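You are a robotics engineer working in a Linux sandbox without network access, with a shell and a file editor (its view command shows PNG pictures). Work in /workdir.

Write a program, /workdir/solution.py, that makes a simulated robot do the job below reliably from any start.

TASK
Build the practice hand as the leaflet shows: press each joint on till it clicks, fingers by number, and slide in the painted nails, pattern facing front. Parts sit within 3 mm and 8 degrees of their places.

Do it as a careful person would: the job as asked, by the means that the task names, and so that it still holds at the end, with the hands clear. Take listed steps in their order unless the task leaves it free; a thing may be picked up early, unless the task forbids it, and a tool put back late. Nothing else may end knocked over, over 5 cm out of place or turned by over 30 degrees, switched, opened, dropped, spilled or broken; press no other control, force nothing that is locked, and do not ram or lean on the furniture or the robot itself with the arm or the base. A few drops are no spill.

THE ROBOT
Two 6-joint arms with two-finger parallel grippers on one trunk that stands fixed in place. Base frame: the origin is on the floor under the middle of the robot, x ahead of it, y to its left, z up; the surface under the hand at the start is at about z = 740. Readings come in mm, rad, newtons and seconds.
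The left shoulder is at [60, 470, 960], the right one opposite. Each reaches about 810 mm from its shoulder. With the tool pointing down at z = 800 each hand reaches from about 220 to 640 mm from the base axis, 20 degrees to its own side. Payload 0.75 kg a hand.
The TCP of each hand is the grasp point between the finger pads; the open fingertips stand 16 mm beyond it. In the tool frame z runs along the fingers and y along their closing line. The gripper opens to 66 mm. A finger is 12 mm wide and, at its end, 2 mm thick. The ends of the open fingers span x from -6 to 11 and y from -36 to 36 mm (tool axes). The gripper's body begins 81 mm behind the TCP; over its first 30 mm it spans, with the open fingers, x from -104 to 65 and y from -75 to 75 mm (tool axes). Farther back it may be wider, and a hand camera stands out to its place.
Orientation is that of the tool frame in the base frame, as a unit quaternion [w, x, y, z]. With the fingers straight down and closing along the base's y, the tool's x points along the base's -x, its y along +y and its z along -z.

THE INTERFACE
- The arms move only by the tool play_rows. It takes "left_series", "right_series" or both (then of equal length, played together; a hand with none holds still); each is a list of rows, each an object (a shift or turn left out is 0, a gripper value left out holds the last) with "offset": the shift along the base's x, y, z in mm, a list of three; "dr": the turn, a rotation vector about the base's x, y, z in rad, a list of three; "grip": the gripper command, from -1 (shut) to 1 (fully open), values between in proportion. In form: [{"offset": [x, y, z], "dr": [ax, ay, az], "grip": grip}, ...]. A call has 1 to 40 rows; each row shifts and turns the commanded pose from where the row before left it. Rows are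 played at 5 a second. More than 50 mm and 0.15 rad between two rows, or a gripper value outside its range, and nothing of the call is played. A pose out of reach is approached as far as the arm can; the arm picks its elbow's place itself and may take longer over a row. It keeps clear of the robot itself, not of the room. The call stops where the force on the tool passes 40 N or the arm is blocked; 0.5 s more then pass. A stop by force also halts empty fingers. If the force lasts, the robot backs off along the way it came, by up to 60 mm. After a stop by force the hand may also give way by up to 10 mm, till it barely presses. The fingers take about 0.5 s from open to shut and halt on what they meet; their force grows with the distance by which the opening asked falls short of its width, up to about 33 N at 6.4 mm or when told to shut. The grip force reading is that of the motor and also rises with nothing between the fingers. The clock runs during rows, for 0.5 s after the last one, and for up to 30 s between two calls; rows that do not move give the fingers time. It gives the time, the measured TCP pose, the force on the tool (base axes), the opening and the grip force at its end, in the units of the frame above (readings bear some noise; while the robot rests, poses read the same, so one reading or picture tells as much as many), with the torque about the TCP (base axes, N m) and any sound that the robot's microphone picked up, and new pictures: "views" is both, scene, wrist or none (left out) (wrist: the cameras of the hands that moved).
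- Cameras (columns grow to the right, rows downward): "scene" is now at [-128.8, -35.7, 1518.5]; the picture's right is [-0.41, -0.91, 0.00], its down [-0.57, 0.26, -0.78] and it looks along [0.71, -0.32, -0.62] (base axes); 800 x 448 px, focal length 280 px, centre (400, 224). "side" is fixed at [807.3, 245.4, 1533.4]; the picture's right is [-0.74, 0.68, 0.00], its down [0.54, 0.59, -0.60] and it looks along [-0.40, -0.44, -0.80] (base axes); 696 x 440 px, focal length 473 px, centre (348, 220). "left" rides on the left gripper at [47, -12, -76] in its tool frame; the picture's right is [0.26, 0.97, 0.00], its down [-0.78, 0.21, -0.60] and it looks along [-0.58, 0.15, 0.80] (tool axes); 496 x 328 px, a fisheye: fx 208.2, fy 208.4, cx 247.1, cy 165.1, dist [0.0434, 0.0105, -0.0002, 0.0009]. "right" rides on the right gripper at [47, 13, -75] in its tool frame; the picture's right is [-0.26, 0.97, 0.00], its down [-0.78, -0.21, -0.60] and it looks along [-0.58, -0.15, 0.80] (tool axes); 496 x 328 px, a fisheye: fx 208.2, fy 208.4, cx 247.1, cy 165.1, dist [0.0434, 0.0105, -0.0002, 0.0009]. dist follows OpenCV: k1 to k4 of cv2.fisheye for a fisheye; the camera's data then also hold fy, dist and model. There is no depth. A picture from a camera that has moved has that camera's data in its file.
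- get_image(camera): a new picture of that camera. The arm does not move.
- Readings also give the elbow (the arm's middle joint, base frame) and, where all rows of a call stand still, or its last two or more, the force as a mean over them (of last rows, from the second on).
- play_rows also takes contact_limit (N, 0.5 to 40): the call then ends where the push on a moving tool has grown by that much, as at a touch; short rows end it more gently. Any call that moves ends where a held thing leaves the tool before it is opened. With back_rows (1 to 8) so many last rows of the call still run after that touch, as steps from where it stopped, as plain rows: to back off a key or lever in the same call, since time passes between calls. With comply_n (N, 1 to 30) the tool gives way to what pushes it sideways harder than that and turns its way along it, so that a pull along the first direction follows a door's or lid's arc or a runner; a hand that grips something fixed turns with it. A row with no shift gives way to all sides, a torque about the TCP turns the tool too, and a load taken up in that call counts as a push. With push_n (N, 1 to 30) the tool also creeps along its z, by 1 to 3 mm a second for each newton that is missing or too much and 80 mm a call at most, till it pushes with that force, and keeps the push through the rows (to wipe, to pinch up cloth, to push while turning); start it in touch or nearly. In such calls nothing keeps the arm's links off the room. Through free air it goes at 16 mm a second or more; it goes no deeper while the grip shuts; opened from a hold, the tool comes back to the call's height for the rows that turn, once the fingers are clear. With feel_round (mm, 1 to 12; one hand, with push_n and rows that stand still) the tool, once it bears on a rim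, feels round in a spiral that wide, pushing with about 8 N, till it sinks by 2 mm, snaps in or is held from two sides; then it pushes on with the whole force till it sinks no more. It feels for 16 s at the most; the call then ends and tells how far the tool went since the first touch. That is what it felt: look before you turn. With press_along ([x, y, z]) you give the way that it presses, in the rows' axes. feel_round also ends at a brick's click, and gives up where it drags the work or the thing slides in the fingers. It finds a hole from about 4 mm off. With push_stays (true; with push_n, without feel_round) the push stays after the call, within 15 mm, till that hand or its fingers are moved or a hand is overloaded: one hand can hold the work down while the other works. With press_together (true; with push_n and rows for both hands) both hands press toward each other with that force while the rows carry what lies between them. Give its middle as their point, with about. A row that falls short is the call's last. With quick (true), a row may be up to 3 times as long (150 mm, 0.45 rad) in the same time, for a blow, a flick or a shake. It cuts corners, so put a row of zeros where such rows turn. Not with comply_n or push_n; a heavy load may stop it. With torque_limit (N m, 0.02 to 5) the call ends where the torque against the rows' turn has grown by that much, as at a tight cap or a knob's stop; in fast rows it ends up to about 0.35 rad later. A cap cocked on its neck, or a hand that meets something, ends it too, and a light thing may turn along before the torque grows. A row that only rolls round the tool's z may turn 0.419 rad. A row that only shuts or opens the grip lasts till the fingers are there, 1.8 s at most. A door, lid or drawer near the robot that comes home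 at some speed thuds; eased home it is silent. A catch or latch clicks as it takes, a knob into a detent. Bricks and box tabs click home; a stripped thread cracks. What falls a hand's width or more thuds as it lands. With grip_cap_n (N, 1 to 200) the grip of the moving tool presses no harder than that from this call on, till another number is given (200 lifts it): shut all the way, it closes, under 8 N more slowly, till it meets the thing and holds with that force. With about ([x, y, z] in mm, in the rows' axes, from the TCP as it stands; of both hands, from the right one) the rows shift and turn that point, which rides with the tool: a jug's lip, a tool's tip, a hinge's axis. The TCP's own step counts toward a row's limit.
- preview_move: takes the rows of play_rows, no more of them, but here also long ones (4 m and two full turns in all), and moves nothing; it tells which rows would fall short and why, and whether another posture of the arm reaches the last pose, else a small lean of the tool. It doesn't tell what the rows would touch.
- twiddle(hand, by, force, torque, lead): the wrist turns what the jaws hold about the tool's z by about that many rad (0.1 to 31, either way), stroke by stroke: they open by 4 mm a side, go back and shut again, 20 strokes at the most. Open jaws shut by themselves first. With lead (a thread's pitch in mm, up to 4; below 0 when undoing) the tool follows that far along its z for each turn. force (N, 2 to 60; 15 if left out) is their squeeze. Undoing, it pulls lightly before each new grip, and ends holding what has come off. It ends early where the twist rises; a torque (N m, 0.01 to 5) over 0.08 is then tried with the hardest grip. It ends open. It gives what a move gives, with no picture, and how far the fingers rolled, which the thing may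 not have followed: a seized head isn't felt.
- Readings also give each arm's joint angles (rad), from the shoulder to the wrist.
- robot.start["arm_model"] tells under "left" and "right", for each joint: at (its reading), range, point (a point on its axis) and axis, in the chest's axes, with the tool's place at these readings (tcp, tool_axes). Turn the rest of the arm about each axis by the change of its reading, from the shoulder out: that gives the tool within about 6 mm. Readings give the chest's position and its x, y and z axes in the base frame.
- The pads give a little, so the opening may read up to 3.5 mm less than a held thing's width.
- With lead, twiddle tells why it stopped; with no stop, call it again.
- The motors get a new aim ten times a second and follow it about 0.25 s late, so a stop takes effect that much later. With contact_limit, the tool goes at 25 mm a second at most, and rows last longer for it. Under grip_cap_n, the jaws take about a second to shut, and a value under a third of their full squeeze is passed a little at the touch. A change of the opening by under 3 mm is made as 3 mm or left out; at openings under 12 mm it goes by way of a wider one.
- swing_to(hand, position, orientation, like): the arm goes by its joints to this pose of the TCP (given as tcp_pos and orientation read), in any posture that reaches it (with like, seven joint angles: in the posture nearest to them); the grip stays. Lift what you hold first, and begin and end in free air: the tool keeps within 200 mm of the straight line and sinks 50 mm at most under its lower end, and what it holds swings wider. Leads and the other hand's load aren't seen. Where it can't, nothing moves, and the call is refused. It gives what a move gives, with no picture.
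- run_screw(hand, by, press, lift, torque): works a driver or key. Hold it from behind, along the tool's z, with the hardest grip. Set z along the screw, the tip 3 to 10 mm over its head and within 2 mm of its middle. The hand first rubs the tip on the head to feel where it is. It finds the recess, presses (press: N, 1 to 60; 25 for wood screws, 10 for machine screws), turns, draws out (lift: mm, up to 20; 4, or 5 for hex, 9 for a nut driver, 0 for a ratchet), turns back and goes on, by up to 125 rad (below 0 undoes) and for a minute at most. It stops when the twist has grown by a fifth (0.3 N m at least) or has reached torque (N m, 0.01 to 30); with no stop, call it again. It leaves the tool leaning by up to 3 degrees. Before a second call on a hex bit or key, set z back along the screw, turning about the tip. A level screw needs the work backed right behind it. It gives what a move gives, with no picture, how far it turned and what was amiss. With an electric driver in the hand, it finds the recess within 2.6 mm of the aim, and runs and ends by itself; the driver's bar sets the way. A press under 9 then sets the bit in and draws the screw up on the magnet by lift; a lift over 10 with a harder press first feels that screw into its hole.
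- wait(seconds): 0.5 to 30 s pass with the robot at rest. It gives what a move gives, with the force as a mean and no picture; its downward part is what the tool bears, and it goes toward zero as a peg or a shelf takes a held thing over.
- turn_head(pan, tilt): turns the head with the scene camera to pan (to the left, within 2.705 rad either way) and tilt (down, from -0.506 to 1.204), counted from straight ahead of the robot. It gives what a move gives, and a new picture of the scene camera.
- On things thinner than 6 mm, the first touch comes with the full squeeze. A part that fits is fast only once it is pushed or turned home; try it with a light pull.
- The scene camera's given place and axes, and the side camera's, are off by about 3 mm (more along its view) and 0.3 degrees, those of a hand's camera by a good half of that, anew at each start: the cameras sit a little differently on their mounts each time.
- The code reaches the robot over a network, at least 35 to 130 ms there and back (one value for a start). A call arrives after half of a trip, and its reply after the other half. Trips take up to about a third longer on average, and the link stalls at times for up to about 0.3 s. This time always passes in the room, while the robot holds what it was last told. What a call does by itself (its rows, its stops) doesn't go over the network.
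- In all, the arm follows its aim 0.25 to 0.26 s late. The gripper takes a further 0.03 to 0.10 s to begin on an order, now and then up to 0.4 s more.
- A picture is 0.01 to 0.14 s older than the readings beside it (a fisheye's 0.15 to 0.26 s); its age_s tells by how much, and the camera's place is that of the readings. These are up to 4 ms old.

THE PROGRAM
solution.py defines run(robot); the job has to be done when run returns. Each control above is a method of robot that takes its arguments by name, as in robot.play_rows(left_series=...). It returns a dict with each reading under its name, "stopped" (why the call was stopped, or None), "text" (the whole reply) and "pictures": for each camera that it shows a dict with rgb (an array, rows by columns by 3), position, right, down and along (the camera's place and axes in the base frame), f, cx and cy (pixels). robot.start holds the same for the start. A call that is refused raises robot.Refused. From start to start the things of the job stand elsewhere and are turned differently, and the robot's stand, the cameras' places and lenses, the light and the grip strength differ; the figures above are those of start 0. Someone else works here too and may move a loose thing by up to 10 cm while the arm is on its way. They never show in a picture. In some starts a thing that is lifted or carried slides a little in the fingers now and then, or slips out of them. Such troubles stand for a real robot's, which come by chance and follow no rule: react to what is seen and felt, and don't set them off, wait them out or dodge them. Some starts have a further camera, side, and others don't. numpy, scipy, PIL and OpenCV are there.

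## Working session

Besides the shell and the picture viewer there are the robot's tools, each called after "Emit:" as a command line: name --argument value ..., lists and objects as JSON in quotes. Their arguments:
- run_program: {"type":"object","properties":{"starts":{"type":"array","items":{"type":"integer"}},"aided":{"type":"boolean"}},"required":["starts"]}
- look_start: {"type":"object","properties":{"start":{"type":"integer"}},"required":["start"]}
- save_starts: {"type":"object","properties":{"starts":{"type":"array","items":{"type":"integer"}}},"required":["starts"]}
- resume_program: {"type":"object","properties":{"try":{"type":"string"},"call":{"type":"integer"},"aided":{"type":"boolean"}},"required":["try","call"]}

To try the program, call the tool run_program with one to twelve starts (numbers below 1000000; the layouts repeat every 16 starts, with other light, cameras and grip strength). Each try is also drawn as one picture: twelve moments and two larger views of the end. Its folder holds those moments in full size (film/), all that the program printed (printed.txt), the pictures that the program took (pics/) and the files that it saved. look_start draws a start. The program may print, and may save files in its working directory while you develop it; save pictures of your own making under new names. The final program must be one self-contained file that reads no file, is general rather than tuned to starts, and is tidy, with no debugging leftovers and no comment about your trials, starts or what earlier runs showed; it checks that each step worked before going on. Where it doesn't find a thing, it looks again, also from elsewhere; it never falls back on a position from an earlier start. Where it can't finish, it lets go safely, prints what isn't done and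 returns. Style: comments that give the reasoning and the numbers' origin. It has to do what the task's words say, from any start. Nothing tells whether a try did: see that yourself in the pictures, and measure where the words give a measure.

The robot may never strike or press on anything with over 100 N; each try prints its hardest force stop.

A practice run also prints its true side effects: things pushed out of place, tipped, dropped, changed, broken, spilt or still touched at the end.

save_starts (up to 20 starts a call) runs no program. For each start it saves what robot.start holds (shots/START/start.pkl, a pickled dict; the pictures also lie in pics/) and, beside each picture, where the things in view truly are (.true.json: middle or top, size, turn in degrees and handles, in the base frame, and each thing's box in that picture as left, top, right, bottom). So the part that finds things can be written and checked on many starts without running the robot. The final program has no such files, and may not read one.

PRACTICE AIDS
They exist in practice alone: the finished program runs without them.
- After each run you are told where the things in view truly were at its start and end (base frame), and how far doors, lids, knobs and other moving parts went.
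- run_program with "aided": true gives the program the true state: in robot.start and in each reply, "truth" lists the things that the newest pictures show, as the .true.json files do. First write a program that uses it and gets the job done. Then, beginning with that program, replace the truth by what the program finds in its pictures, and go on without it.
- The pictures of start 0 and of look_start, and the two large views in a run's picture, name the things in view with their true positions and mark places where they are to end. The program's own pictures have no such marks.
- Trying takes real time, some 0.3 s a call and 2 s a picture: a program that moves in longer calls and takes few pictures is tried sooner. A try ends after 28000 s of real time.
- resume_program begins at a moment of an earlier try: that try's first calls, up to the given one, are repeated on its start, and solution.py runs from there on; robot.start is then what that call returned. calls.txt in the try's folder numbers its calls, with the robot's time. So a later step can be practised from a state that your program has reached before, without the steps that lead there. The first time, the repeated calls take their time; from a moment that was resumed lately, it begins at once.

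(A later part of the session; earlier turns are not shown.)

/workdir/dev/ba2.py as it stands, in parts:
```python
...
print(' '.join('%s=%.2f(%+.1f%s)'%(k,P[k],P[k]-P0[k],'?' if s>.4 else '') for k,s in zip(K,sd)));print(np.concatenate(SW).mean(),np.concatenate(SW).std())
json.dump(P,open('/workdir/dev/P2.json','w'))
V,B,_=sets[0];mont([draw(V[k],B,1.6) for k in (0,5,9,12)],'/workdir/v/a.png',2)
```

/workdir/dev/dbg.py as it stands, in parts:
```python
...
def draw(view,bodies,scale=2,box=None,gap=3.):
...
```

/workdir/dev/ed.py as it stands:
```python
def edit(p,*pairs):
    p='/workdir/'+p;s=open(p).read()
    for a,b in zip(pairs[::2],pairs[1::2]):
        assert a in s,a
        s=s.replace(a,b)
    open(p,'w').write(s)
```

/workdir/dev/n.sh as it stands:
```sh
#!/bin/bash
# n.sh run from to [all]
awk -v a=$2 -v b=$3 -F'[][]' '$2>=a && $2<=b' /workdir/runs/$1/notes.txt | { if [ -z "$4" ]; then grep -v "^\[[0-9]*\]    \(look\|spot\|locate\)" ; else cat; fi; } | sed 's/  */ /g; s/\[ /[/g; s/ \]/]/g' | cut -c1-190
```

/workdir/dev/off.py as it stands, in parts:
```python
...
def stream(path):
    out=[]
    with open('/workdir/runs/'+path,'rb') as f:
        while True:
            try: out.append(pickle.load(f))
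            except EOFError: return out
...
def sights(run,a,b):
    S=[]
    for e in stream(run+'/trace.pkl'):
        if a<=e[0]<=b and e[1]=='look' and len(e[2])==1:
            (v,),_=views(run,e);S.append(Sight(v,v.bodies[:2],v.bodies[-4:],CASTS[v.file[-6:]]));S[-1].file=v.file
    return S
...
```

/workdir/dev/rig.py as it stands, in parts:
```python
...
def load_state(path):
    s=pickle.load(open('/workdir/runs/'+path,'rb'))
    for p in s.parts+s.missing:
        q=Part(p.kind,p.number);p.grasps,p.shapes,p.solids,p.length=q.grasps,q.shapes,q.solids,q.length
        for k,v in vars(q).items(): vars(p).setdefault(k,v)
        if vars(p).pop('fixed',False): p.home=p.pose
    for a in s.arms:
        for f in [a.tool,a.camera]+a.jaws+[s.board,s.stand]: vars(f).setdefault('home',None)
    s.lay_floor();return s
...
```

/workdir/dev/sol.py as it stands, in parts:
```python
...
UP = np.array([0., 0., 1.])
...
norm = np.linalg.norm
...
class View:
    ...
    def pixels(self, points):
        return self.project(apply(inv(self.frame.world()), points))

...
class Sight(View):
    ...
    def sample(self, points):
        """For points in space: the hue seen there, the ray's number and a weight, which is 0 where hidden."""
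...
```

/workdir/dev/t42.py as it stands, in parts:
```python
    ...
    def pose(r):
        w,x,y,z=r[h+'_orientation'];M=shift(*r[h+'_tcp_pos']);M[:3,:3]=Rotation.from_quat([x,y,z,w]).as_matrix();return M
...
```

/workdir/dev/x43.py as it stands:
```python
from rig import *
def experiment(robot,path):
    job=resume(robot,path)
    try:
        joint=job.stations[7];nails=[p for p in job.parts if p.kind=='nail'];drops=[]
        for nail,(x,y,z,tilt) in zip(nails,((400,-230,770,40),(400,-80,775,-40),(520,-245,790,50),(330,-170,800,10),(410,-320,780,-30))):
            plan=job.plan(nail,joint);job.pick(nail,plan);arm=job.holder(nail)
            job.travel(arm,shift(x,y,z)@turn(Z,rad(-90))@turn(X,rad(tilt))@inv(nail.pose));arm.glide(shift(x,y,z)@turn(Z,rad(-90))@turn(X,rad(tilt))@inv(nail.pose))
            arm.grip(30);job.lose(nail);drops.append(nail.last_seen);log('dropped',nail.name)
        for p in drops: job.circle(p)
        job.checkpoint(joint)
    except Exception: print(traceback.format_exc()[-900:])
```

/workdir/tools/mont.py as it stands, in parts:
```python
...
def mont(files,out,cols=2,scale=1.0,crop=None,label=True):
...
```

```bash
cd /workdir; python - <<'EOF'
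import sys;sys.path.insert(0,'/workdir/dev')
from ed import edit
edit('dev/rig.py',"""    for a in s.arms:
        for f in [a.tool""","""    for j in s.joints+s.stations: vars(j).setdefault('misses',0)
    for a in s.arms:
        for f in [a.tool""")
EOF
cat runs/046_start24/printed.txt; dev/n.sh 046_start24 36 120 | cut -c1-150; cat > dev/t60.py <<'EOF'
from off import *
run='046_start24';C=stream(run+'/calls.pkl');T={}
for n,k,kw,r in C[-20:]:
    for t in r.get('truth') or []:
        if t['name'].endswith('nail'): T[tuple(t['centre'])]=t
if __name__=='__main__':
    for t in T.values(): print({k:v for k,v in t.items() if k!='box'})
    S=sights(run,90,120);I=[]
    for c in T:
        c=np.array(c);best=sorted((s for s in S if s.sample(c[None]+3*UP)[2][0]>0),key=lambda s:norm(s.frame.pose[:3,3]-c))[:4]
        for s in best:
            u=s.pixels(c[None])[0];z=int(32*208/norm(s.frame.pose[:3,3]-c));I.append(cv2.resize(draw(s,[],4,(u[0]-z,u[1]-z,u[0]+z,u[1]+z)),(260,260)))
    mont([I[4*i+j] for j in range(3) for i in range(len(T))],'v/a.png',len(T))
EOF
python dev/t60.py
```

```text
[36] nail 4 [601.8 -159.3 768.8] right 2.3 az90 t37 [3.2 -0. 42.1]
[44] gripped 1.1 [0.5 0.8 0.2 0.4 0. -0.1] [7.4 1.2 2.3]
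[46] in hand [0.3 0.4 -0. 0. 0.5 0.]
[50] dropped nail 4
[50] nail 3 [602.1 -199.3 768.8] right 0.9 az90 t37 [3.2 -0. 42.1]
[58] gripped 1.1 [0.8 0.3 0.9 0.5 -0. -0.3] [7.1 1.9 2.9]
[60] in hand [0.5 0.3 0.8 0. 0.7 -0.2]
[63] dropped nail 3
[63] nail 1 [602.3 -239.3 768.8] right 0.8 az90 t37 [3.2 -0. 42.1]
[71] gripped 1.1 [0.8 0. 0.1 -0. 0.3 0.3] [-5.8 -1.1 2.1]
[73] in hand [-0.3 0.3 0.4 0.1 0.3 -0.1]
[77] dropped nail 1
[77] nail 5 [602.6 -279.3 768.8] right 0.7 az90 t37 [3.2 -0. 42.1]
[86] gripped 1.1 [0.6 -0.2 0.2 0.3 -0.1 -0.2] [-9.2 -1.2 1.4]
[88] in hand [-0.5 0.4 0.5 0. 0.5 -0.2]
[91] dropped nail 5
[91] nail 2 [602.8 -319.3 768.8] right 1.0 az90 t30 [2. -0. 42.4]
[98] gripped 1.1 [-0.4 0.7 -0.3 -0.3 -0.1 0.6] [2.7 -1.3 3.1]
[100] in hand [0.8 0.2 -0.5 0. -0.2 -0.3]
[103] dropped nail 2
{'name': 'painted nail', 'centre': [484.0, -253.0, 749.0], 'size': [12.0, 2.0, 38.0], 'yaw': -64.0, 'tilt': 90, 'foot_top_z': [747.0, 751.0]}
{'name': 'painted nail', 'centre': [457.0, -327.0, 749.0], 'size': [12.0, 2.0, 38.0], 'yaw': -151.0, 'tilt': 90, 'foot_top_z': [748.0, 750.0]}
{'name': 'painted nail', 'centre': [420.0, -115.0, 745.0], 'size': [12.0, 2.0, 38.0], 'yaw': 88.0, 'tilt': 77, 'foot_top_z': [739.0, 752.0]}
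{'name': 'painted nail', 'centre': [382.0, -229.0, 741.0], 'size': [12.0, 2.0, 38.0], 'yaw': -92.0, 'tilt': 90, 'foot_top_z': [739.0, 743.0]}
{'name': 'painted nail', 'centre': [313.0, -165.0, 741.0], 'size': [12.0, 2.0, 38.0], 'yaw': -90.0, 'tilt': 90, 'foot_top_z': [739.0, 743.0]}
```

View /workdir/v/a.png

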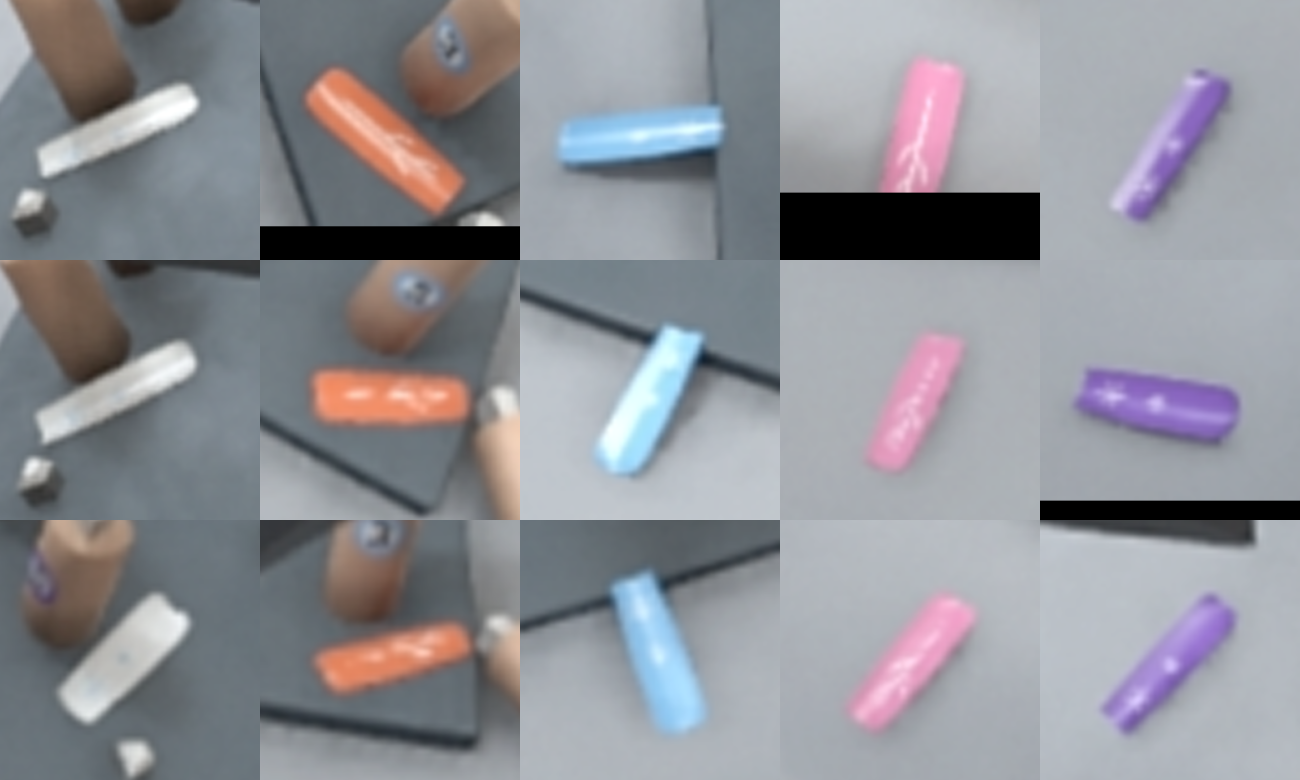

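```bash
cd /workdir && ls && wc -l src/*.py && cat solution.py && ls runs 2>/dev/null | tail -5; ls -d 0* 2>/dev/null | tail
```

```text
dev
pics
runs
shots
solution.py
src
start0
tools
v
   147 src/a_math.py
   222 src/b_shapes.py
   254 src/c_vision.py
   256 src/d_arm.py
   130 src/e_clearance.py
   244 src/f_parts.py
   241 src/g_finding.py
   191 src/h_bench.py
   160 src/i_scout.py
   303 src/j_hands.py
   155 src/k_job.py
  2303 total
import sys; sys.path.insert(0,'/workdir/dev')
from x43 import experiment
def run(robot): experiment(robot,'045_start24/s0036.pkl')
043_start20
044_start20
045_start23
045_start24
046_start24
```

```bash
cd /workdir && cat src/a_*.py src/b_*.py src/c_*.py
```

```text
import functools
import itertools

import cv2
import numpy as np
from scipy.linalg import block_diag
from scipy.spatial.transform import Rotation

# ---------------------------------------------------------------- poses
# A pose is a 4 x 4 matrix in mm; the helpers also take stacks of them.

X, Y, Z = 0, 1, 2
UP = np.array([0., 0., 1.])
rad = np.radians
norm = np.linalg.norm


def turn(axis, angle):
    angle = np.asarray(angle, float)
    pose = np.zeros(angle.shape + (4, 4))
    i, j = (axis + 1) % 3, (axis + 2) % 3
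    pose[..., 3, 3] = pose[..., axis, axis] = 1
    pose[..., i, i] = pose[..., j, j] = np.cos(angle)
    pose[..., j, i] = np.sin(angle)
    pose[..., i, j] = -np.sin(angle)
    return pose


def shift(x=0., y=0., z=0.):
    place = np.stack(np.broadcast_arrays(x, y, z), -1)
    pose = np.tile(np.eye(4), place.shape[:-1] + (1, 1))
    pose[..., :3, 3] = place
    return pose


def inv(pose):
    back = pose.copy()
    back[..., :3, :3] = np.swapaxes(pose[..., :3, :3], -1, -2)
    back[..., :3, 3:] = -back[..., :3, :3] @ pose[..., :3, 3:]
    return back


def apply(pose, points):
    return np.asarray(points) @ pose[:3, :3].T + pose[:3, 3]


def apply_each(poses, point):
    return poses[:, :3, :3] @ point + poses[:, :3, 3]


def unit(vectors):
    return vectors / (norm(vectors, axis=-1, keepdims=True) + 1e-12)


def twist(six):
    """The pose made of a shift and a rotation vector."""
    pose = shift(*six[:3])
    pose[:3, :3] = Rotation.from_rotvec(six[3:]).as_matrix()
    return pose


def untwist(pose):
    return np.concatenate([pose[..., :3, 3], Rotation.from_matrix(pose[..., :3, :3]).as_rotvec()], -1)


def step_between(a, b):
    """Shift and turn from pose a to pose b, in the axes that both are given in."""
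    return np.r_[b[:3, 3] - a[:3, 3], untwist(b @ inv(a))[3:]]


def stepped(pose, six):
    moved = twist(np.r_[0, 0, 0, six[3:]]) @ pose
    moved[:3, 3] = pose[:3, 3] + six[:3]
    return moved


def leaning(azimuth, tilt, roll=0.):
    """Tool turned from straight down by tilt toward azimuth; at roll 0 its camera is on the low side."""
    return turn(Z, rad(azimuth)) @ turn(Y, np.pi - rad(tilt)) @ turn(Z, rad(roll))


def grid(*axes):
    """All combinations of the given values, one flat array for each axis."""
    return [a.ravel() for a in np.meshgrid(*axes, indexing='ij')]


# ---------------------------------------------------------------- kinematics
# Link lengths and limits are those of robot.start["arm_model"]; the left arm
# is the right one with joints 1, 4 and 6 counted the other way round.

SIDE = {'right': 1, 'left': -1}
UPPER_ARM, FOREARM, HAND, ELBOW_KINK = 305.9, 300.0, 199.6, 0.1957
# Limits for planning: joint 3 stops 0.3 rad short of a straight elbow and joint 5
# 0.3 rad short of a straight wrist, where rows could flip the posture.
LOWEST = np.array([-1.5, -1.5, ELBOW_KINK + 0.3, -2.4, 0.3, -2.85])
HIGHEST = np.array([2.2, 1.19, 2.8, 2.4, 2.1, 2.85])


def shoulder(hand):
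    return np.array([60., -470. * SIDE[hand], 960.])


def links(hand, q):
    """Poses of shoulder, elbow, wrist and tool for joint angles q."""
    q = np.moveaxis(np.asarray(q, float), -1, 0)
    side = SIDE[hand]
    base = shift(*shoulder(hand)) @ turn(Z, side * q[0])
    elbow = base @ turn(Y, q[1] + ELBOW_KINK) @ shift(z=UPPER_ARM)
    wrist = elbow @ turn(Y, q[2] - ELBOW_KINK) @ shift(z=FOREARM) @ turn(Z, side * q[3])
    return base, elbow, wrist, wrist @ turn(Y, q[4]) @ turn(Z, side * q[5]) @ shift(z=HAND)


def forward(hand, q):
    return links(hand, q)[3]


def inverse(hand, pose, longest=UPPER_ARM + FOREARM):
    """Joint angles with the elbow up and the wrist bent; the wrist stops short at longest from the shoulder."""
    side = SIDE[hand]
    wrist = pose[..., :3, 3] - HAND * pose[..., :3, 2] - shoulder(hand)
    span = np.minimum(norm(wrist, axis=-1), longest)
    azimuth = np.arctan2(wrist[..., Y], wrist[..., X])
    pitch = np.arccos(unit(wrist)[..., Z])

    def corner(near, far):
        return np.arccos(np.clip((near ** 2 + span ** 2 - far ** 2) / (2 * near * span), -1, 1))

    upper, lower = pitch - corner(UPPER_ARM, FOREARM), pitch + corner(FOREARM, UPPER_ARM)
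    rest = turn(Y, -lower) @ turn(Z, -azimuth) @ pose
    return np.stack([side * azimuth, upper - ELBOW_KINK, lower - upper + ELBOW_KINK,
                     side * np.arctan2(rest[..., 1, 2], rest[..., 0, 2]),
                     np.arccos(np.clip(rest[..., 2, 2], -1, 1)),
                     side * np.arctan2(rest[..., 2, 1], -rest[..., 2, 0])], -1)


def spare(q):
    """How far (rad) the nearest joint is from its planning limit."""
    return np.minimum(q - LOWEST, HIGHEST - q).min(-1)


def jacobian(hand, q, point=(0, 0, 0)):
    """Shift and turn, in base axes, of a point of the tool for each joint."""
    base, elbow, wrist, tool = links(hand, q)
    side = SIDE[hand]
    axes = np.array([side * UP, base[:3, Y], base[:3, Y], side * wrist[:3, Z], wrist[:3, Y], side * tool[:3, Z]])
    pivots = np.array([m[:3, 3] for m in (base, base, elbow, wrist, wrist, wrist)])
    return np.c_[np.cross(axes, apply(tool, point) - pivots), axes].T


# ---------------------------------------------------------------- shapes

# Typical colours of the surfaces. They only decide which colour difference marks an edge.
PAINT = {'skin': (200, 150, 118), 'white': (205, 203, 200), 'board': (72, 84, 92), 'table': (145, 145, 150),
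         'black': (55, 53, 55), 'steel': (105, 108, 112), 'green': (110, 150, 110), 'hole': (30, 25, 22),
         'robot': (32, 32, 33), 'room': (170, 168, 168), 'grey': (165, 167, 170), 'orange': (190, 80, 45),
         'blue': (75, 135, 185), 'pink': (190, 85, 135), 'purple': (90, 45, 135)}
INK = {name: i for i, name in enumerate(PAINT)}


class Solid:
    """A convex solid lofted through rings of equally many points."""

    def __init__(self, rings, paint, ends=(True, True), drawn=True):
        rings = np.array(rings, float)
        self.rings, self.paint, self.drawn = rings, INK[paint], drawn
        self.points = rings.reshape(-1, 3)
        self.middle = (self.points.min(0) + self.points.max(0)) / 2
        self.radius = norm(self.points - self.middle, axis=1).max()
        ahead = np.roll(rings, -1, 1)
        caps = [np.cross(rings[i] - rings[i].mean(0), ahead[i] - rings[i].mean(0)).sum(0) for i in (0, -1)]
        normals = unit(np.vstack([np.cross(ahead[1:] - rings[:-1], rings[1:] - ahead[:-1]).reshape(-1, 3),
                                  -caps[0], caps[1]]))
        self.normals = normals * np.sign(normals[-1] @ (rings[-1].mean(0) - rings[0].mean(0)))
        self.offsets = (self.points @ self.normals.T).max(0)
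        # An edge is two points and the two faces that meet there. An end that
        # merges into another solid has no rim.
        corner = np.arange(len(self.points)).reshape(rings.shape[:2])
        face = corner[:-1]
        cap = np.full((1, rings.shape[1]), face.size)
        around = np.stack([corner, np.roll(corner, -1, 1), np.vstack([cap, face]), np.vstack([face, cap + 1])], -1)
        along = np.stack([corner[:-1], corner[1:], np.roll(face, 1, 1), face], -1)
        around = around[(0 if ends[0] else 1):(None if ends[1] else -1)]
        self.edges = np.vstack([around.reshape(-1, 4), along.reshape(-1, 4)])

    def outline(self, eye):
        """The edges between a face that looks at the eye and one that looks away."""
        facing = self.normals @ eye > self.offsets
        return self.edges[(facing[self.edges[:, 2]] != facing[self.edges[:, 3]]) & self.drawn, :2]

    def hit(self, eye, rays):
        """How far each ray goes till it enters the solid."""
        depth = np.full(len(rays), np.inf)
        to_middle = self.middle - eye
        ahead = rays @ to_middle
        near = np.nonzero((to_middle @ to_middle - ahead ** 2 < self.radius ** 2) & (ahead > -self.radius))[0]
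        if len(near):
            slope = rays[near] @ self.normals.T
            entering = slope <= -1e-9
            cut = (self.offsets - self.normals @ eye) / np.where(entering, slope, np.maximum(slope, 1e-9))
            first, last = np.where(entering, cut, -np.inf).max(1), np.where(entering, np.inf, cut).min(1)
            depth[near] = np.where((first < last) & (first > 0), first, np.inf)
        return depth

    def distance(self, points):
        """A lower bound of each point's distance; below 0 inside."""
        return (points @ self.normals.T - self.offsets).max(-1)

    def cloud(self, pitch):
        """Points on the surface, about pitch apart."""
        rings = np.concatenate([self.rings[:1].mean(1, keepdims=True) + 0 * self.rings[:1], self.rings,
                                self.rings[-1:].mean(1, keepdims=True) + 0 * self.rings[:1]])
        for _ in range(2):
            rings = np.concatenate([np.linspace(a, b, int(norm(b - a, axis=1).max() / pitch) + 2)
                                    for a, b in zip(rings, rings[1:])])
            rings = np.swapaxes(np.concatenate([rings, rings[:, :1]], 1), 0, 1)
        points = rings.reshape(-1, 3)
        return points[np.unique(np.round(points / pitch), axis=0, return_index=True)[1]]


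class Mark:
    """A patch of another colour on a surface; its corners go anticlockwise, seen from outside."""

    def __init__(self, points, normal, inner, outer, closed=True):
        self.points = np.array(points, float)
        self.normal = np.broadcast_to(np.array(normal, float), self.points.shape)
        self.inner, self.outer = INK[inner], INK[outer]
        corner = np.arange(len(self.points))
        self.edges = np.c_[corner, np.roll(corner, -1)][:None if closed else -1]

    def outline(self, eye):
        return self.edges[((unit(eye - self.points) * self.normal).sum(1) > 0.25)[self.edges[:, 0]]]


class Frame:
    """Something with a pose in its parent's axes and, mostly, shapes."""

    def __init__(self, pose, parent=None, shapes=()):
        self.pose, self.parent, self.shapes = pose, parent, list(shapes)
        self.solids = [shape for shape in self.shapes if isinstance(shape, Solid)]
        self.clouds = {}
        self.home = None    # the pose that it keeps near to, while it is held or fast on its parent

    def cloud(self, pitch):
        """Points on its solids, leaving out those as large as the board."""
        if pitch not in self.clouds:
            self.clouds[pitch] = np.vstack([solid.cloud(pitch) for solid in self.solids if solid.radius < 250])
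        return self.clouds[pitch]

    def world(self):
        return self.pose if self.parent is None else self.parent.world() @ self.pose

    def chain(self):
        return [self] + (self.parent.chain() if self.parent else [])

    def attach(self, parent):
        """Rides with another parent from now on, without moving."""
        pose = self.world()
        self.pose, self.parent = (pose if parent is None else inv(parent.world()) @ pose), parent


def oval(width, depth, z, power=2., x=0., count=24):
    angle = (np.arange(count) + 0.5) * 2 * np.pi / count
    ring = np.c_[np.cos(angle), np.sin(angle)]
    # The corners stand out a little, so that the polygon is as wide as the oval on average.
    ring = np.sign(ring) * np.abs(ring) ** (2 / power) * [width / 2, depth / 2] / np.cos(np.pi / count) ** 0.66
    return np.c_[ring + [x, 0], np.full(count, z)]


def dovetail(front, back, depth, z, x=0., y=0., inset=0.):
    """The keyed cross-section of all pegs and holes: wide side to the front."""
    a, b, d = front / 2 - 1.3 * inset, back / 2 - 0.75 * inset, depth / 2 - inset
    return np.array([[-a, -d, z], [a, -d, z], [b, d, z], [-b, d, z]]) + [x, y, 0]


def oblong(x0, x1, y0, y1, z):
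    return [[x0, y0, z], [x1, y0, z], [x1, y1, z], [x0, y1, z]]


def block(x0, x1, y0, y1, z0, z1, paint, drawn=True):
    return Solid([oblong(x0, x1, y0, y1, z0), oblong(x0, x1, y0, y1, z1)], paint, drawn=drawn)


# The kit. Each part's origin is the middle of its foot, with z up and y to the back.
# The sizes are those of the product, measured in close pictures of its parts.
COLOUR = {1: 'grey', 2: 'orange', 3: 'blue', 4: 'pink', 5: 'purple'}    # of label and nail, from the leaflet
FINGER_LENGTH = {1: 27.8, 2: 43.7, 3: 52.5, 4: 47.7, 5: 34.6}           # without the peg
PALM_SEAT = {1: (-73.2, 0., 52.1), **{n: ((n - 3.5) * 25.5, 0., 85.1) for n in (2, 3, 4, 5)}}
POCKET = shift(0, -4.1, 14)                                             # a nail's seat in its tip
PEG_HEIGHT, BOARD_THICKNESS = 9., 8.
HOLDERS = [(110. + 40 * k, y, 0.) for y in (-68., -5.) for k in range(5)]
RACK_SLOTS = [(110. + 40 * k, 62., 2.) for k in range(5)]


def peg(x, z):
    return Solid([dovetail(9, 5.1, 6.4, z + up, x, 0, inset) for up, inset in ((0, 0), (7.2, 0), (PEG_HEIGHT, 0.9))], 'white')


def board_shapes():
    holders = [Solid([dovetail(7.8, 3.9, 5.1, z, x, y) for z in (2.5, 6.1)], 'white', ends=(False, True))
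               for x, y, _ in HOLDERS]
    holders.append(block(-178.4, -162.4, 40, 50, 0, 10, 'white', drawn=False))    # the palm's
    return [block(-900, 900, -500, 600, -30, -BOARD_THICKNESS, 'table', drawn=False),
            block(-299.1, 299.1, -104.8, 104.3, -BOARD_THICKNESS, 0, 'board'),
            block(93.2, 287, 53.1, 73, 0, 11.6, 'white')] + holders


def stand_shapes():
    return [Solid([oval(d, d, z, count=48) for d, z in ((114.5, 0), (114.5, 15.1), (109.6, 17))], 'black'),
            Solid([dovetail(23.2, 12, 10.5, z, inset=inset) for z, inset in ((17, 0), (58, 0), (60, 1.5))], 'steel')]


def cuff_shapes():
    rings = [oval(57.1 - inset, 41.3 - inset, z, 2.24, count=36) for z, inset in ((0, 1.8), (1.8, 0), (20, 0), (21.7, 1.8))]
    return [Solid(rings, 'green'), Mark(dovetail(25.2, 16.3, 12.5, 21.7), UP, 'hole', 'green')]


def label(x, y, z, radius, n, bend=1e4):
    """The numbered dot on a front that curves back with the radius bend."""
    angle = np.arange(20) * np.pi / 10
    round_by = radius * np.cos(angle) / bend
    points = np.c_[x + bend * np.sin(round_by), y + bend * (1 - np.cos(round_by)), z + radius * np.sin(angle)]
    return Mark(points, np.c_[np.sin(round_by), -np.cos(round_by), 0 * angle], COLOUR[n] if n > 1 else 'white', 'skin')


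def palm_shapes():
    rings = [oval(*ring, count=32) for ring in (
        (54, 36.9, 0, 2), (56.2, 37.3, 11.4, 2), (91, 31.6, 41.3, 3.6), (100.6, 27, 62.4, 4.4),
        (102.6, 25.2, 81.7, 4.4), (99.7, 21.4, 85.1, 4.4))]
    ball = [oval(32.1, 29.4, 21.8, x=-33.9), oval(21.6, 20.5, 38.4, x=-67), oval(20.7, 19.8, 52.1, x=-73.2)]
    return ([Solid(rings[1:], 'skin', ends=(False, True)), Solid(rings[:2], 'skin', ends=(True, False)),
             Solid(ball, 'skin', ends=(False, True)), label(-62.2, -13.6, 38.2, 5.9, 1)]
            + [peg(x, z) for x, _, z in PALM_SEAT.values()]
            + [label(PALM_SEAT[n][0], -13.8, 74.6, 5.9, n) for n in (2, 3, 4, 5)])


def socket():
    return Mark(dovetail(11.3, 7, 7.6, 0)[::-1], -UP, 'hole', 'skin')


def finger_shapes(n):
    length = FINGER_LENGTH[n]
    return [Solid([oval(18.5, 17.8, 0, 2.15), oval(17.7, 16.6, length, 2.15)], 'skin'), peg(0, length), socket(),
< truncated lines 343-361 >
... arc = [(-1, 1.2), (-1, 0.5), (-0.5, -0.8), (0, -1.1), (0.5, -0.8), (1, 0.5), (1, 1.2)]
    return [Solid([[[x * w / 2, y, z] for x, y in arc] for w, z in ((6, 0), (9.8, 1.5), (12, 5), (12, 24), (9.7, 37.6))], COLOUR[n])]


def jaw_shapes(side):
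    """A jaw is a pointed wedge; its pad lies at y = 0. The sizes are from its silhouettes."""
    rings = [oblong(x0, x1, 0, side * thick, z) for z, x0, x1, thick in (
        (-81, -28, 29, 29), (-52, -28, 29, 27), (-15, -15, 17, 14), (5, -5.5, 11, 5.8), (16, 0.5, 7.5, 2))]
    return [Solid(rings[:3], 'robot', drawn=False), Solid(rings[2:], 'robot', drawn=False)]


# ---------------------------------------------------------------- fitting shapes to pictures

def edge_probes():
    """For each pair of paints, the mix of R, G and B that rises from the second to the first.

    Hue is used where it differs, as shadows leave it alone. Where neither hue nor
    brightness differs much, the edge's sign is open and it counts for little.
    """
    colours = np.array(list(PAINT.values()), float)
    bright = colours.mean(1)
    hue = colours / bright[:, None]
    by_hue = hue[:, None] - hue[None]
    by_light = np.log(bright[:, None] / bright[None])
    coloured = norm(by_hue, axis=2) > 0.25
    vague = ~coloured & (np.abs(by_light) <= 0.3)
    return np.where(coloured[..., None], unit(by_hue), np.where(vague, 1, np.sign(by_light))[..., None] / 3), vague


PROBE, VAGUE = edge_probes()
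GAMMA = 1.4    # undoes enough of the tone curve that bright things measure no wider than they are


def camera_pose(picture):
    u, _, v = np.linalg.svd(np.c_[picture['right'], picture['down'], picture['along']])
    pose = shift(*picture['position'])
    pose[:3, :3] = u @ v
    return pose


class View:
    """A picture, the frame of its camera and the bodies that are expected in it."""

    def __init__(self, picture, frame, bodies):
        self.image = picture['rgb'].astype(np.float32)
        self.frame, self.bodies = frame, list(bodies)
        self.focal = np.array([picture['f'], picture.get('fy', picture['f'])])
        self.centre = np.array([picture['cx'], picture['cy']])
        self.fisheye = picture.get('dist')

    def bend(self, angle):
        return np.polyval(np.r_[self.fisheye[::-1], 1], angle ** 2)

    def project(self, points):
        """Pixels of points that are given in the camera's axes."""
        if self.fisheye is None:
            return self.centre + self.focal * points[:, :2] / np.maximum(points[:, 2:], 1)
        aside = np.hypot(points[:, X], points[:, Y]) + 1e-9
        angle = np.arctan2(aside, points[:, Z])
        return self.centre + self.focal * points[:, :2] * (angle * self.bend(angle) / aside)[:, None]

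    def pixels(self, points):
        return self.project(apply(inv(self.frame.world()), points))

    def rays(self, pixels):
        flat = (pixels - self.centre) / self.focal
        if self.fisheye is None:
            return unit(np.c_[flat, np.ones(len(flat))])
        angle = radius = norm(flat, axis=1) + 1e-9
        for _ in range(6):
            angle = radius / self.bend(angle)
        return np.c_[flat * (np.sin(angle) / radius)[:, None], np.cos(angle)]

    def inside(self, pixels, margin=4):
        within = ((pixels > margin) & (pixels < np.array(self.image.shape[1::-1]) - 1 - margin)).all(1)
        # The fisheye's picture is black outside a circle of 235 px.
        return within if self.fisheye is None else within & (norm(pixels - self.centre, axis=1) < 235 - margin)

    def cast(self, rays, bodies=None):
        """Depth, paint and body number of what each ray meets first."""
        camera = self.frame.world()
        depth, paint, owner = np.full(len(rays), 1e4), np.full(len(rays), INK['room']), np.full(len(rays), -1)
        for number, body in enumerate(self.bodies if bodies is None else bodies):
            local = inv(body.world()) @ camera
            turned = rays @ local[:3, :3].T
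            for solid in body.solids:
                reach = solid.hit(local[:3, 3], turned)
                nearer = reach < depth
                depth[nearer], paint[nearer], owner[nearer] = reach[nearer], solid.paint, number
        return depth, paint, owner

    def outline(self, bodies, gap=3.):
        """Points some px apart on the visible edges of bodies, with normals and the paints on both sides."""
        found = []
        for number, body in enumerate(bodies):
            seen = inv(self.frame.world()) @ body.world()
            eye = inv(seen)[:3, 3]
            for shape in body.shapes:
                edges = shape.outline(eye)
                if not len(edges):
                    continue
                start, end = shape.points[edges[:, 0]], shape.points[edges[:, 1]]
                length = self.focal[0] * np.arccos(np.clip((unit(start - eye) * unit(end - eye)).sum(1), -1, 1))
                length = np.minimum(length, np.sqrt(60 * length))    # long straight edges need few points
                run = np.r_[0, np.cumsum(length)]
                pitch = np.clip(run[-1] / 16, 1, gap)
                at = np.arange(pitch / 2, run[-1], pitch)
                edge = np.searchsorted(run, at) - 1
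                local = start[edge] + (end - start)[edge] * ((at - run[edge]) / length[edge])[:, None]
                paints = (shape.inner, shape.outer) if isinstance(shape, Mark) else (-1, -1)
                found.append((local, apply(seen, local), unit((end - start)[edge]) @ seen[:3, :3].T,
                              np.tile([number, self.bodies.index(body), *paints], (len(at), 1))))
        if not found:
            return None
        local, point, tangent, tag = map(np.concatenate, zip(*found))
        keep = self.inside(self.project(point)) & (point[:, Z] > 10) & (norm(point, axis=1) > 30)
        local, point, tangent, tag = local[keep], point[keep], tangent[keep], tag[keep]
        pixel, distance = self.project(point), norm(point, axis=1)
        normal = unit(self.project(point + 0.01 * tangent) - pixel)[:, ::-1] * [1, -1]
        rays = np.vstack([unit(point), self.rays(pixel + 1.2 * normal), self.rays(pixel - 1.2 * normal)])
        depth, paint, owner = (a.reshape(3, -1) for a in self.cast(rays))
        mark = tag[:, 2] >= 0
        inner, outer = np.where(mark, tag[:, 2], paint[1]), np.where(mark, tag[:, 3], paint[2])
        keep = depth[0] > distance - np.where(mark, 1.5, 0.3)
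        # Leave out what grazes something in front, and edges between equal paints.
        in_front = (owner[1:] != tag[:, 1]) & (depth[1:] < distance - 6)
        keep &= ~(in_front & (paint[1:] != INK['table']) & (paint[1:] != INK['board'])).any(0)
        keep &= (inner != outer) | (np.abs(depth[1] - depth[2]) > 12) & (inner == INK['skin'])
        if not keep.any():
            return None
        own = owner[1:] == tag[:, 1]
        outward = np.where(own[0] == own[1], np.sign(depth[1] - depth[2]), own[1] * 2 - 1) * ~mark
        found = {'local': local, 'pixel': pixel, 'normal': normal, 'body': tag[:, 0], 'outward': outward,
                 'doubt': np.hypot(1, 0.4 * self.focal[0] / distance),    # the shapes are true to about 0.2 mm
                 'probe': PROBE[inner, outer], 'vague': VAGUE[inner, outer]}
        return {name: values[keep] for name, values in found.items()}

    def find_edges(self, outline, reach):
        """Offset along each normal (px) of the best edge within reach, and how much it counts."""
        offsets = np.arange(-reach - 1.5, reach + 1.6, 0.5)
        normal = outline['normal'][:, None]
        across = outline['pixel'][:, None] + normal * offsets[:, None]
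        colour = sum(cv2.remap(self.image, (across + k * normal[..., ::-1] * [1, -1]).astype(np.float32), None,
                               cv2.INTER_CUBIC, borderMode=cv2.BORDER_REPLICATE) for k in (-1, 0, 1)) / 3
        level = np.maximum(colour.mean((1, 2)), 1)[:, None]
        colour = np.maximum(colour, 1) ** GAMMA
        signal = (colour * outline['probe'][:, None]).sum(2) / colour.mean((1, 2))[:, None]
        slope = (signal[:, 4:] + signal[:, 3:-1] - signal[:, 1:-3] - signal[:, :-4]) / (2 * GAMMA) * level / (level + 25)
        slope = np.where(outline['vague'][:, None], np.abs(slope), slope)
        middle, offsets = slope[:, 1:-1], offsets[3:-3]
        peak = (middle >= slope[:, :-2]) & (middle > slope[:, 2:])
        score = peak * np.minimum(middle, 0.15 + 0.2 * middle) * np.exp(-0.5 * (offsets / reach) ** 2)
        best = score.argmax(1)
        before, top, after = (slope[np.arange(len(best)), best + k] for k in range(3))
        weight = np.clip((top - 0.025) / 0.06, 0, 1) * (score.max(1) > 0) * np.where(outline['vague'], 0.3, 1)
        offset = offsets[best] + 0.25 * (before - after) / np.minimum(before - 2 * top + after, -1e-9)
        return np.where(weight > 0, offset, 0), weight

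    def best_shift(self, outline, reach):
        """The shift of the whole outline (px) that lays it on the most edges."""
        stride = 2 if reach > 12 else 1
        image = cv2.GaussianBlur(self.image, (0, 0), 0.6 + 0.6 * stride)
        level = cv2.blur(image.mean(2), (7, 7))[..., None] + 25
        slopes = np.dstack([cv2.Sobel(image, cv2.CV_32F, *d) / level for d in ((1, 0), (0, 1))]) * (1 + stride) / 6
        slopes = np.pad(slopes, ((reach, reach), (reach, reach), (0, 0)))
        steps = np.arange(-reach, reach + 1, stride)
        votes = np.zeros((len(steps), len(steps)))
        sure = ~outline['vague']
        for (u, v), normal, probe in zip(np.round(outline['pixel'][sure]).astype(int), outline['normal'][sure],
                                         outline['probe'][sure]):
            window = slopes[v:v + 2 * reach + 1:stride, u:u + 2 * reach + 1:stride]
            votes += np.clip(window @ np.outer(normal, probe).ravel(), -0.05, 0.12)
        votes -= 0.1 * max(votes.max(), 1e-6) * (steps ** 2 + steps[:, None] ** 2) / reach ** 2
        row, column = np.unravel_index(votes.argmax(), votes.shape)
        return steps[[column, row]]

    def equations(self, outline, bodies, goal, frames):
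        """How each outline point moves with each frame's pose and each body's swelling; how far its goal is (px)."""
        camera = self.frame.world()
        placed = np.array([body.world() for body in bodies])[outline['body']]
        world = np.einsum('nij,nj->ni', placed[:, :3, :3], outline['local']) + placed[:, :3, 3]
        point = apply(inv(camera), world)
        pixel, normal = self.project(point), outline['normal']
        slope = np.stack([((self.project(point + 0.01 * e) - pixel) * normal).sum(1) / 0.01 for e in np.eye(3)], 1)
        slope = slope @ camera[:3, :3].T
        columns = []
        for frame in frames:
            sign = np.array([(frame in body.chain()) - (frame in self.frame.chain()) for body in bodies])
            pose = frame.world()
            columns.append(np.c_[slope @ pose[:3, :3], np.cross(world - pose[:3, 3], slope) @ pose[:3, :3]]
                           * sign[outline['body'], None])
        columns.append(np.eye(len(bodies))[outline['body']] * outline['outward'][:, None])
        return np.hstack(columns), ((goal - pixel) * normal).sum(1)


def spread(mm, degrees, axes=np.eye(4)):
    """Inverse covariance of a pose that is known to so many mm and degrees (one number or one for each axis).

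    With axes, the pose itself, the numbers count in its parent's axes instead of its own.
    """
    turned = np.kron(np.eye(2), axes[:3, :3])
    return turned.T @ np.diag(1 / np.r_[np.broadcast_to(mm, 3), rad(np.broadcast_to(degrees, 3))] ** 2) @ turned


def sliding(mm, degrees):
    """What is known of a thing that may have slid and turned so far on a level top."""
    return spread((mm, mm, 0.02), (0.02, 0.02, degrees))


class Fit:
    """Moves frames till the outlines of bodies lie on the edges in the views.

    free gives each frame that may move the inverse covariance of its present pose, or of its home. Blur
    makes a body look some 0.3 px wider or narrower; that is fitted too, or it would pass for distance.
    """

    def __init__(self, views, bodies, free, reaches=(5, 3, 2), search=0):
        self.frames, self.bodies = list(free), list(bodies)
        before = [frame.pose if frame.home is None else frame.home for frame in self.frames]
        prior = block_diag(*free.values(), np.eye(len(bodies)) / 0.3 ** 2)
        self.swelling = np.zeros(len(bodies))
        for stage, reach in enumerate(reaches):
            matches = []
            for view in views:
                outline = view.outline(self.bodies)
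                if outline:
                    if search and not stage:
                        outline['pixel'] += view.best_shift(outline, search)
                    offset, weight = view.find_edges(outline, reach)
                    matches.append((view, outline, outline['pixel'] + outline['normal'] * offset[:, None], weight))
            for k in range(5):
                self.normal = prior.copy()
                pull = -prior @ np.concatenate([untwist(inv(b) @ f.pose) for b, f in zip(before, self.frames)]
                                               + [self.swelling])
                scale = max(0.45, 0.3 * reach * 0.7 ** k)    # px; wider misses count less and less
                self.hits, self.tried = np.zeros((2, len(self.bodies)))
                for view, outline, goal, weight in matches:
                    slopes, miss = view.equations(outline, self.bodies, goal, self.frames)
                    miss -= self.swelling[outline['body']] * outline['outward']
                    doubt = scale * outline['doubt']
                    trust = weight / (2 * doubt) ** 2 / (1 + (miss / doubt) ** 2 * bool(k or stage))
                    self.normal += (slopes.T * trust) @ slopes
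                    pull += slopes.T @ (trust * miss)
                    sure = ~outline['vague']
                    np.add.at(self.tried, outline['body'], sure)
                    np.add.at(self.hits, outline['body'], sure & (weight > 0) & (np.abs(miss) < 0.8 * outline['doubt']))
                change = np.linalg.solve(self.normal, pull)
                self.swelling += change[6 * len(free):]
                for frame, six in zip(self.frames, change[:6 * len(free)].reshape(-1, 6)):
                    frame.pose = frame.pose @ twist(six)

    def share(self, body=None):
        """The part of a body's outline (or of all) that lies on edges."""
        pick = slice(None) if body is None else self.bodies.index(body)
        return np.sum(self.hits[pick]) / max(np.sum(self.tried[pick]), 1)

    def merit(self):
        """For comparing guesses: the outline that is found less that which isn't."""
        return 2 * self.hits.sum() - self.tried.sum()

    def information(self, frame):
        i = 6 * self.frames.index(frame)
        return np.linalg.inv(np.linalg.inv(self.normal)[i:i + 6, i:i + 6])
```

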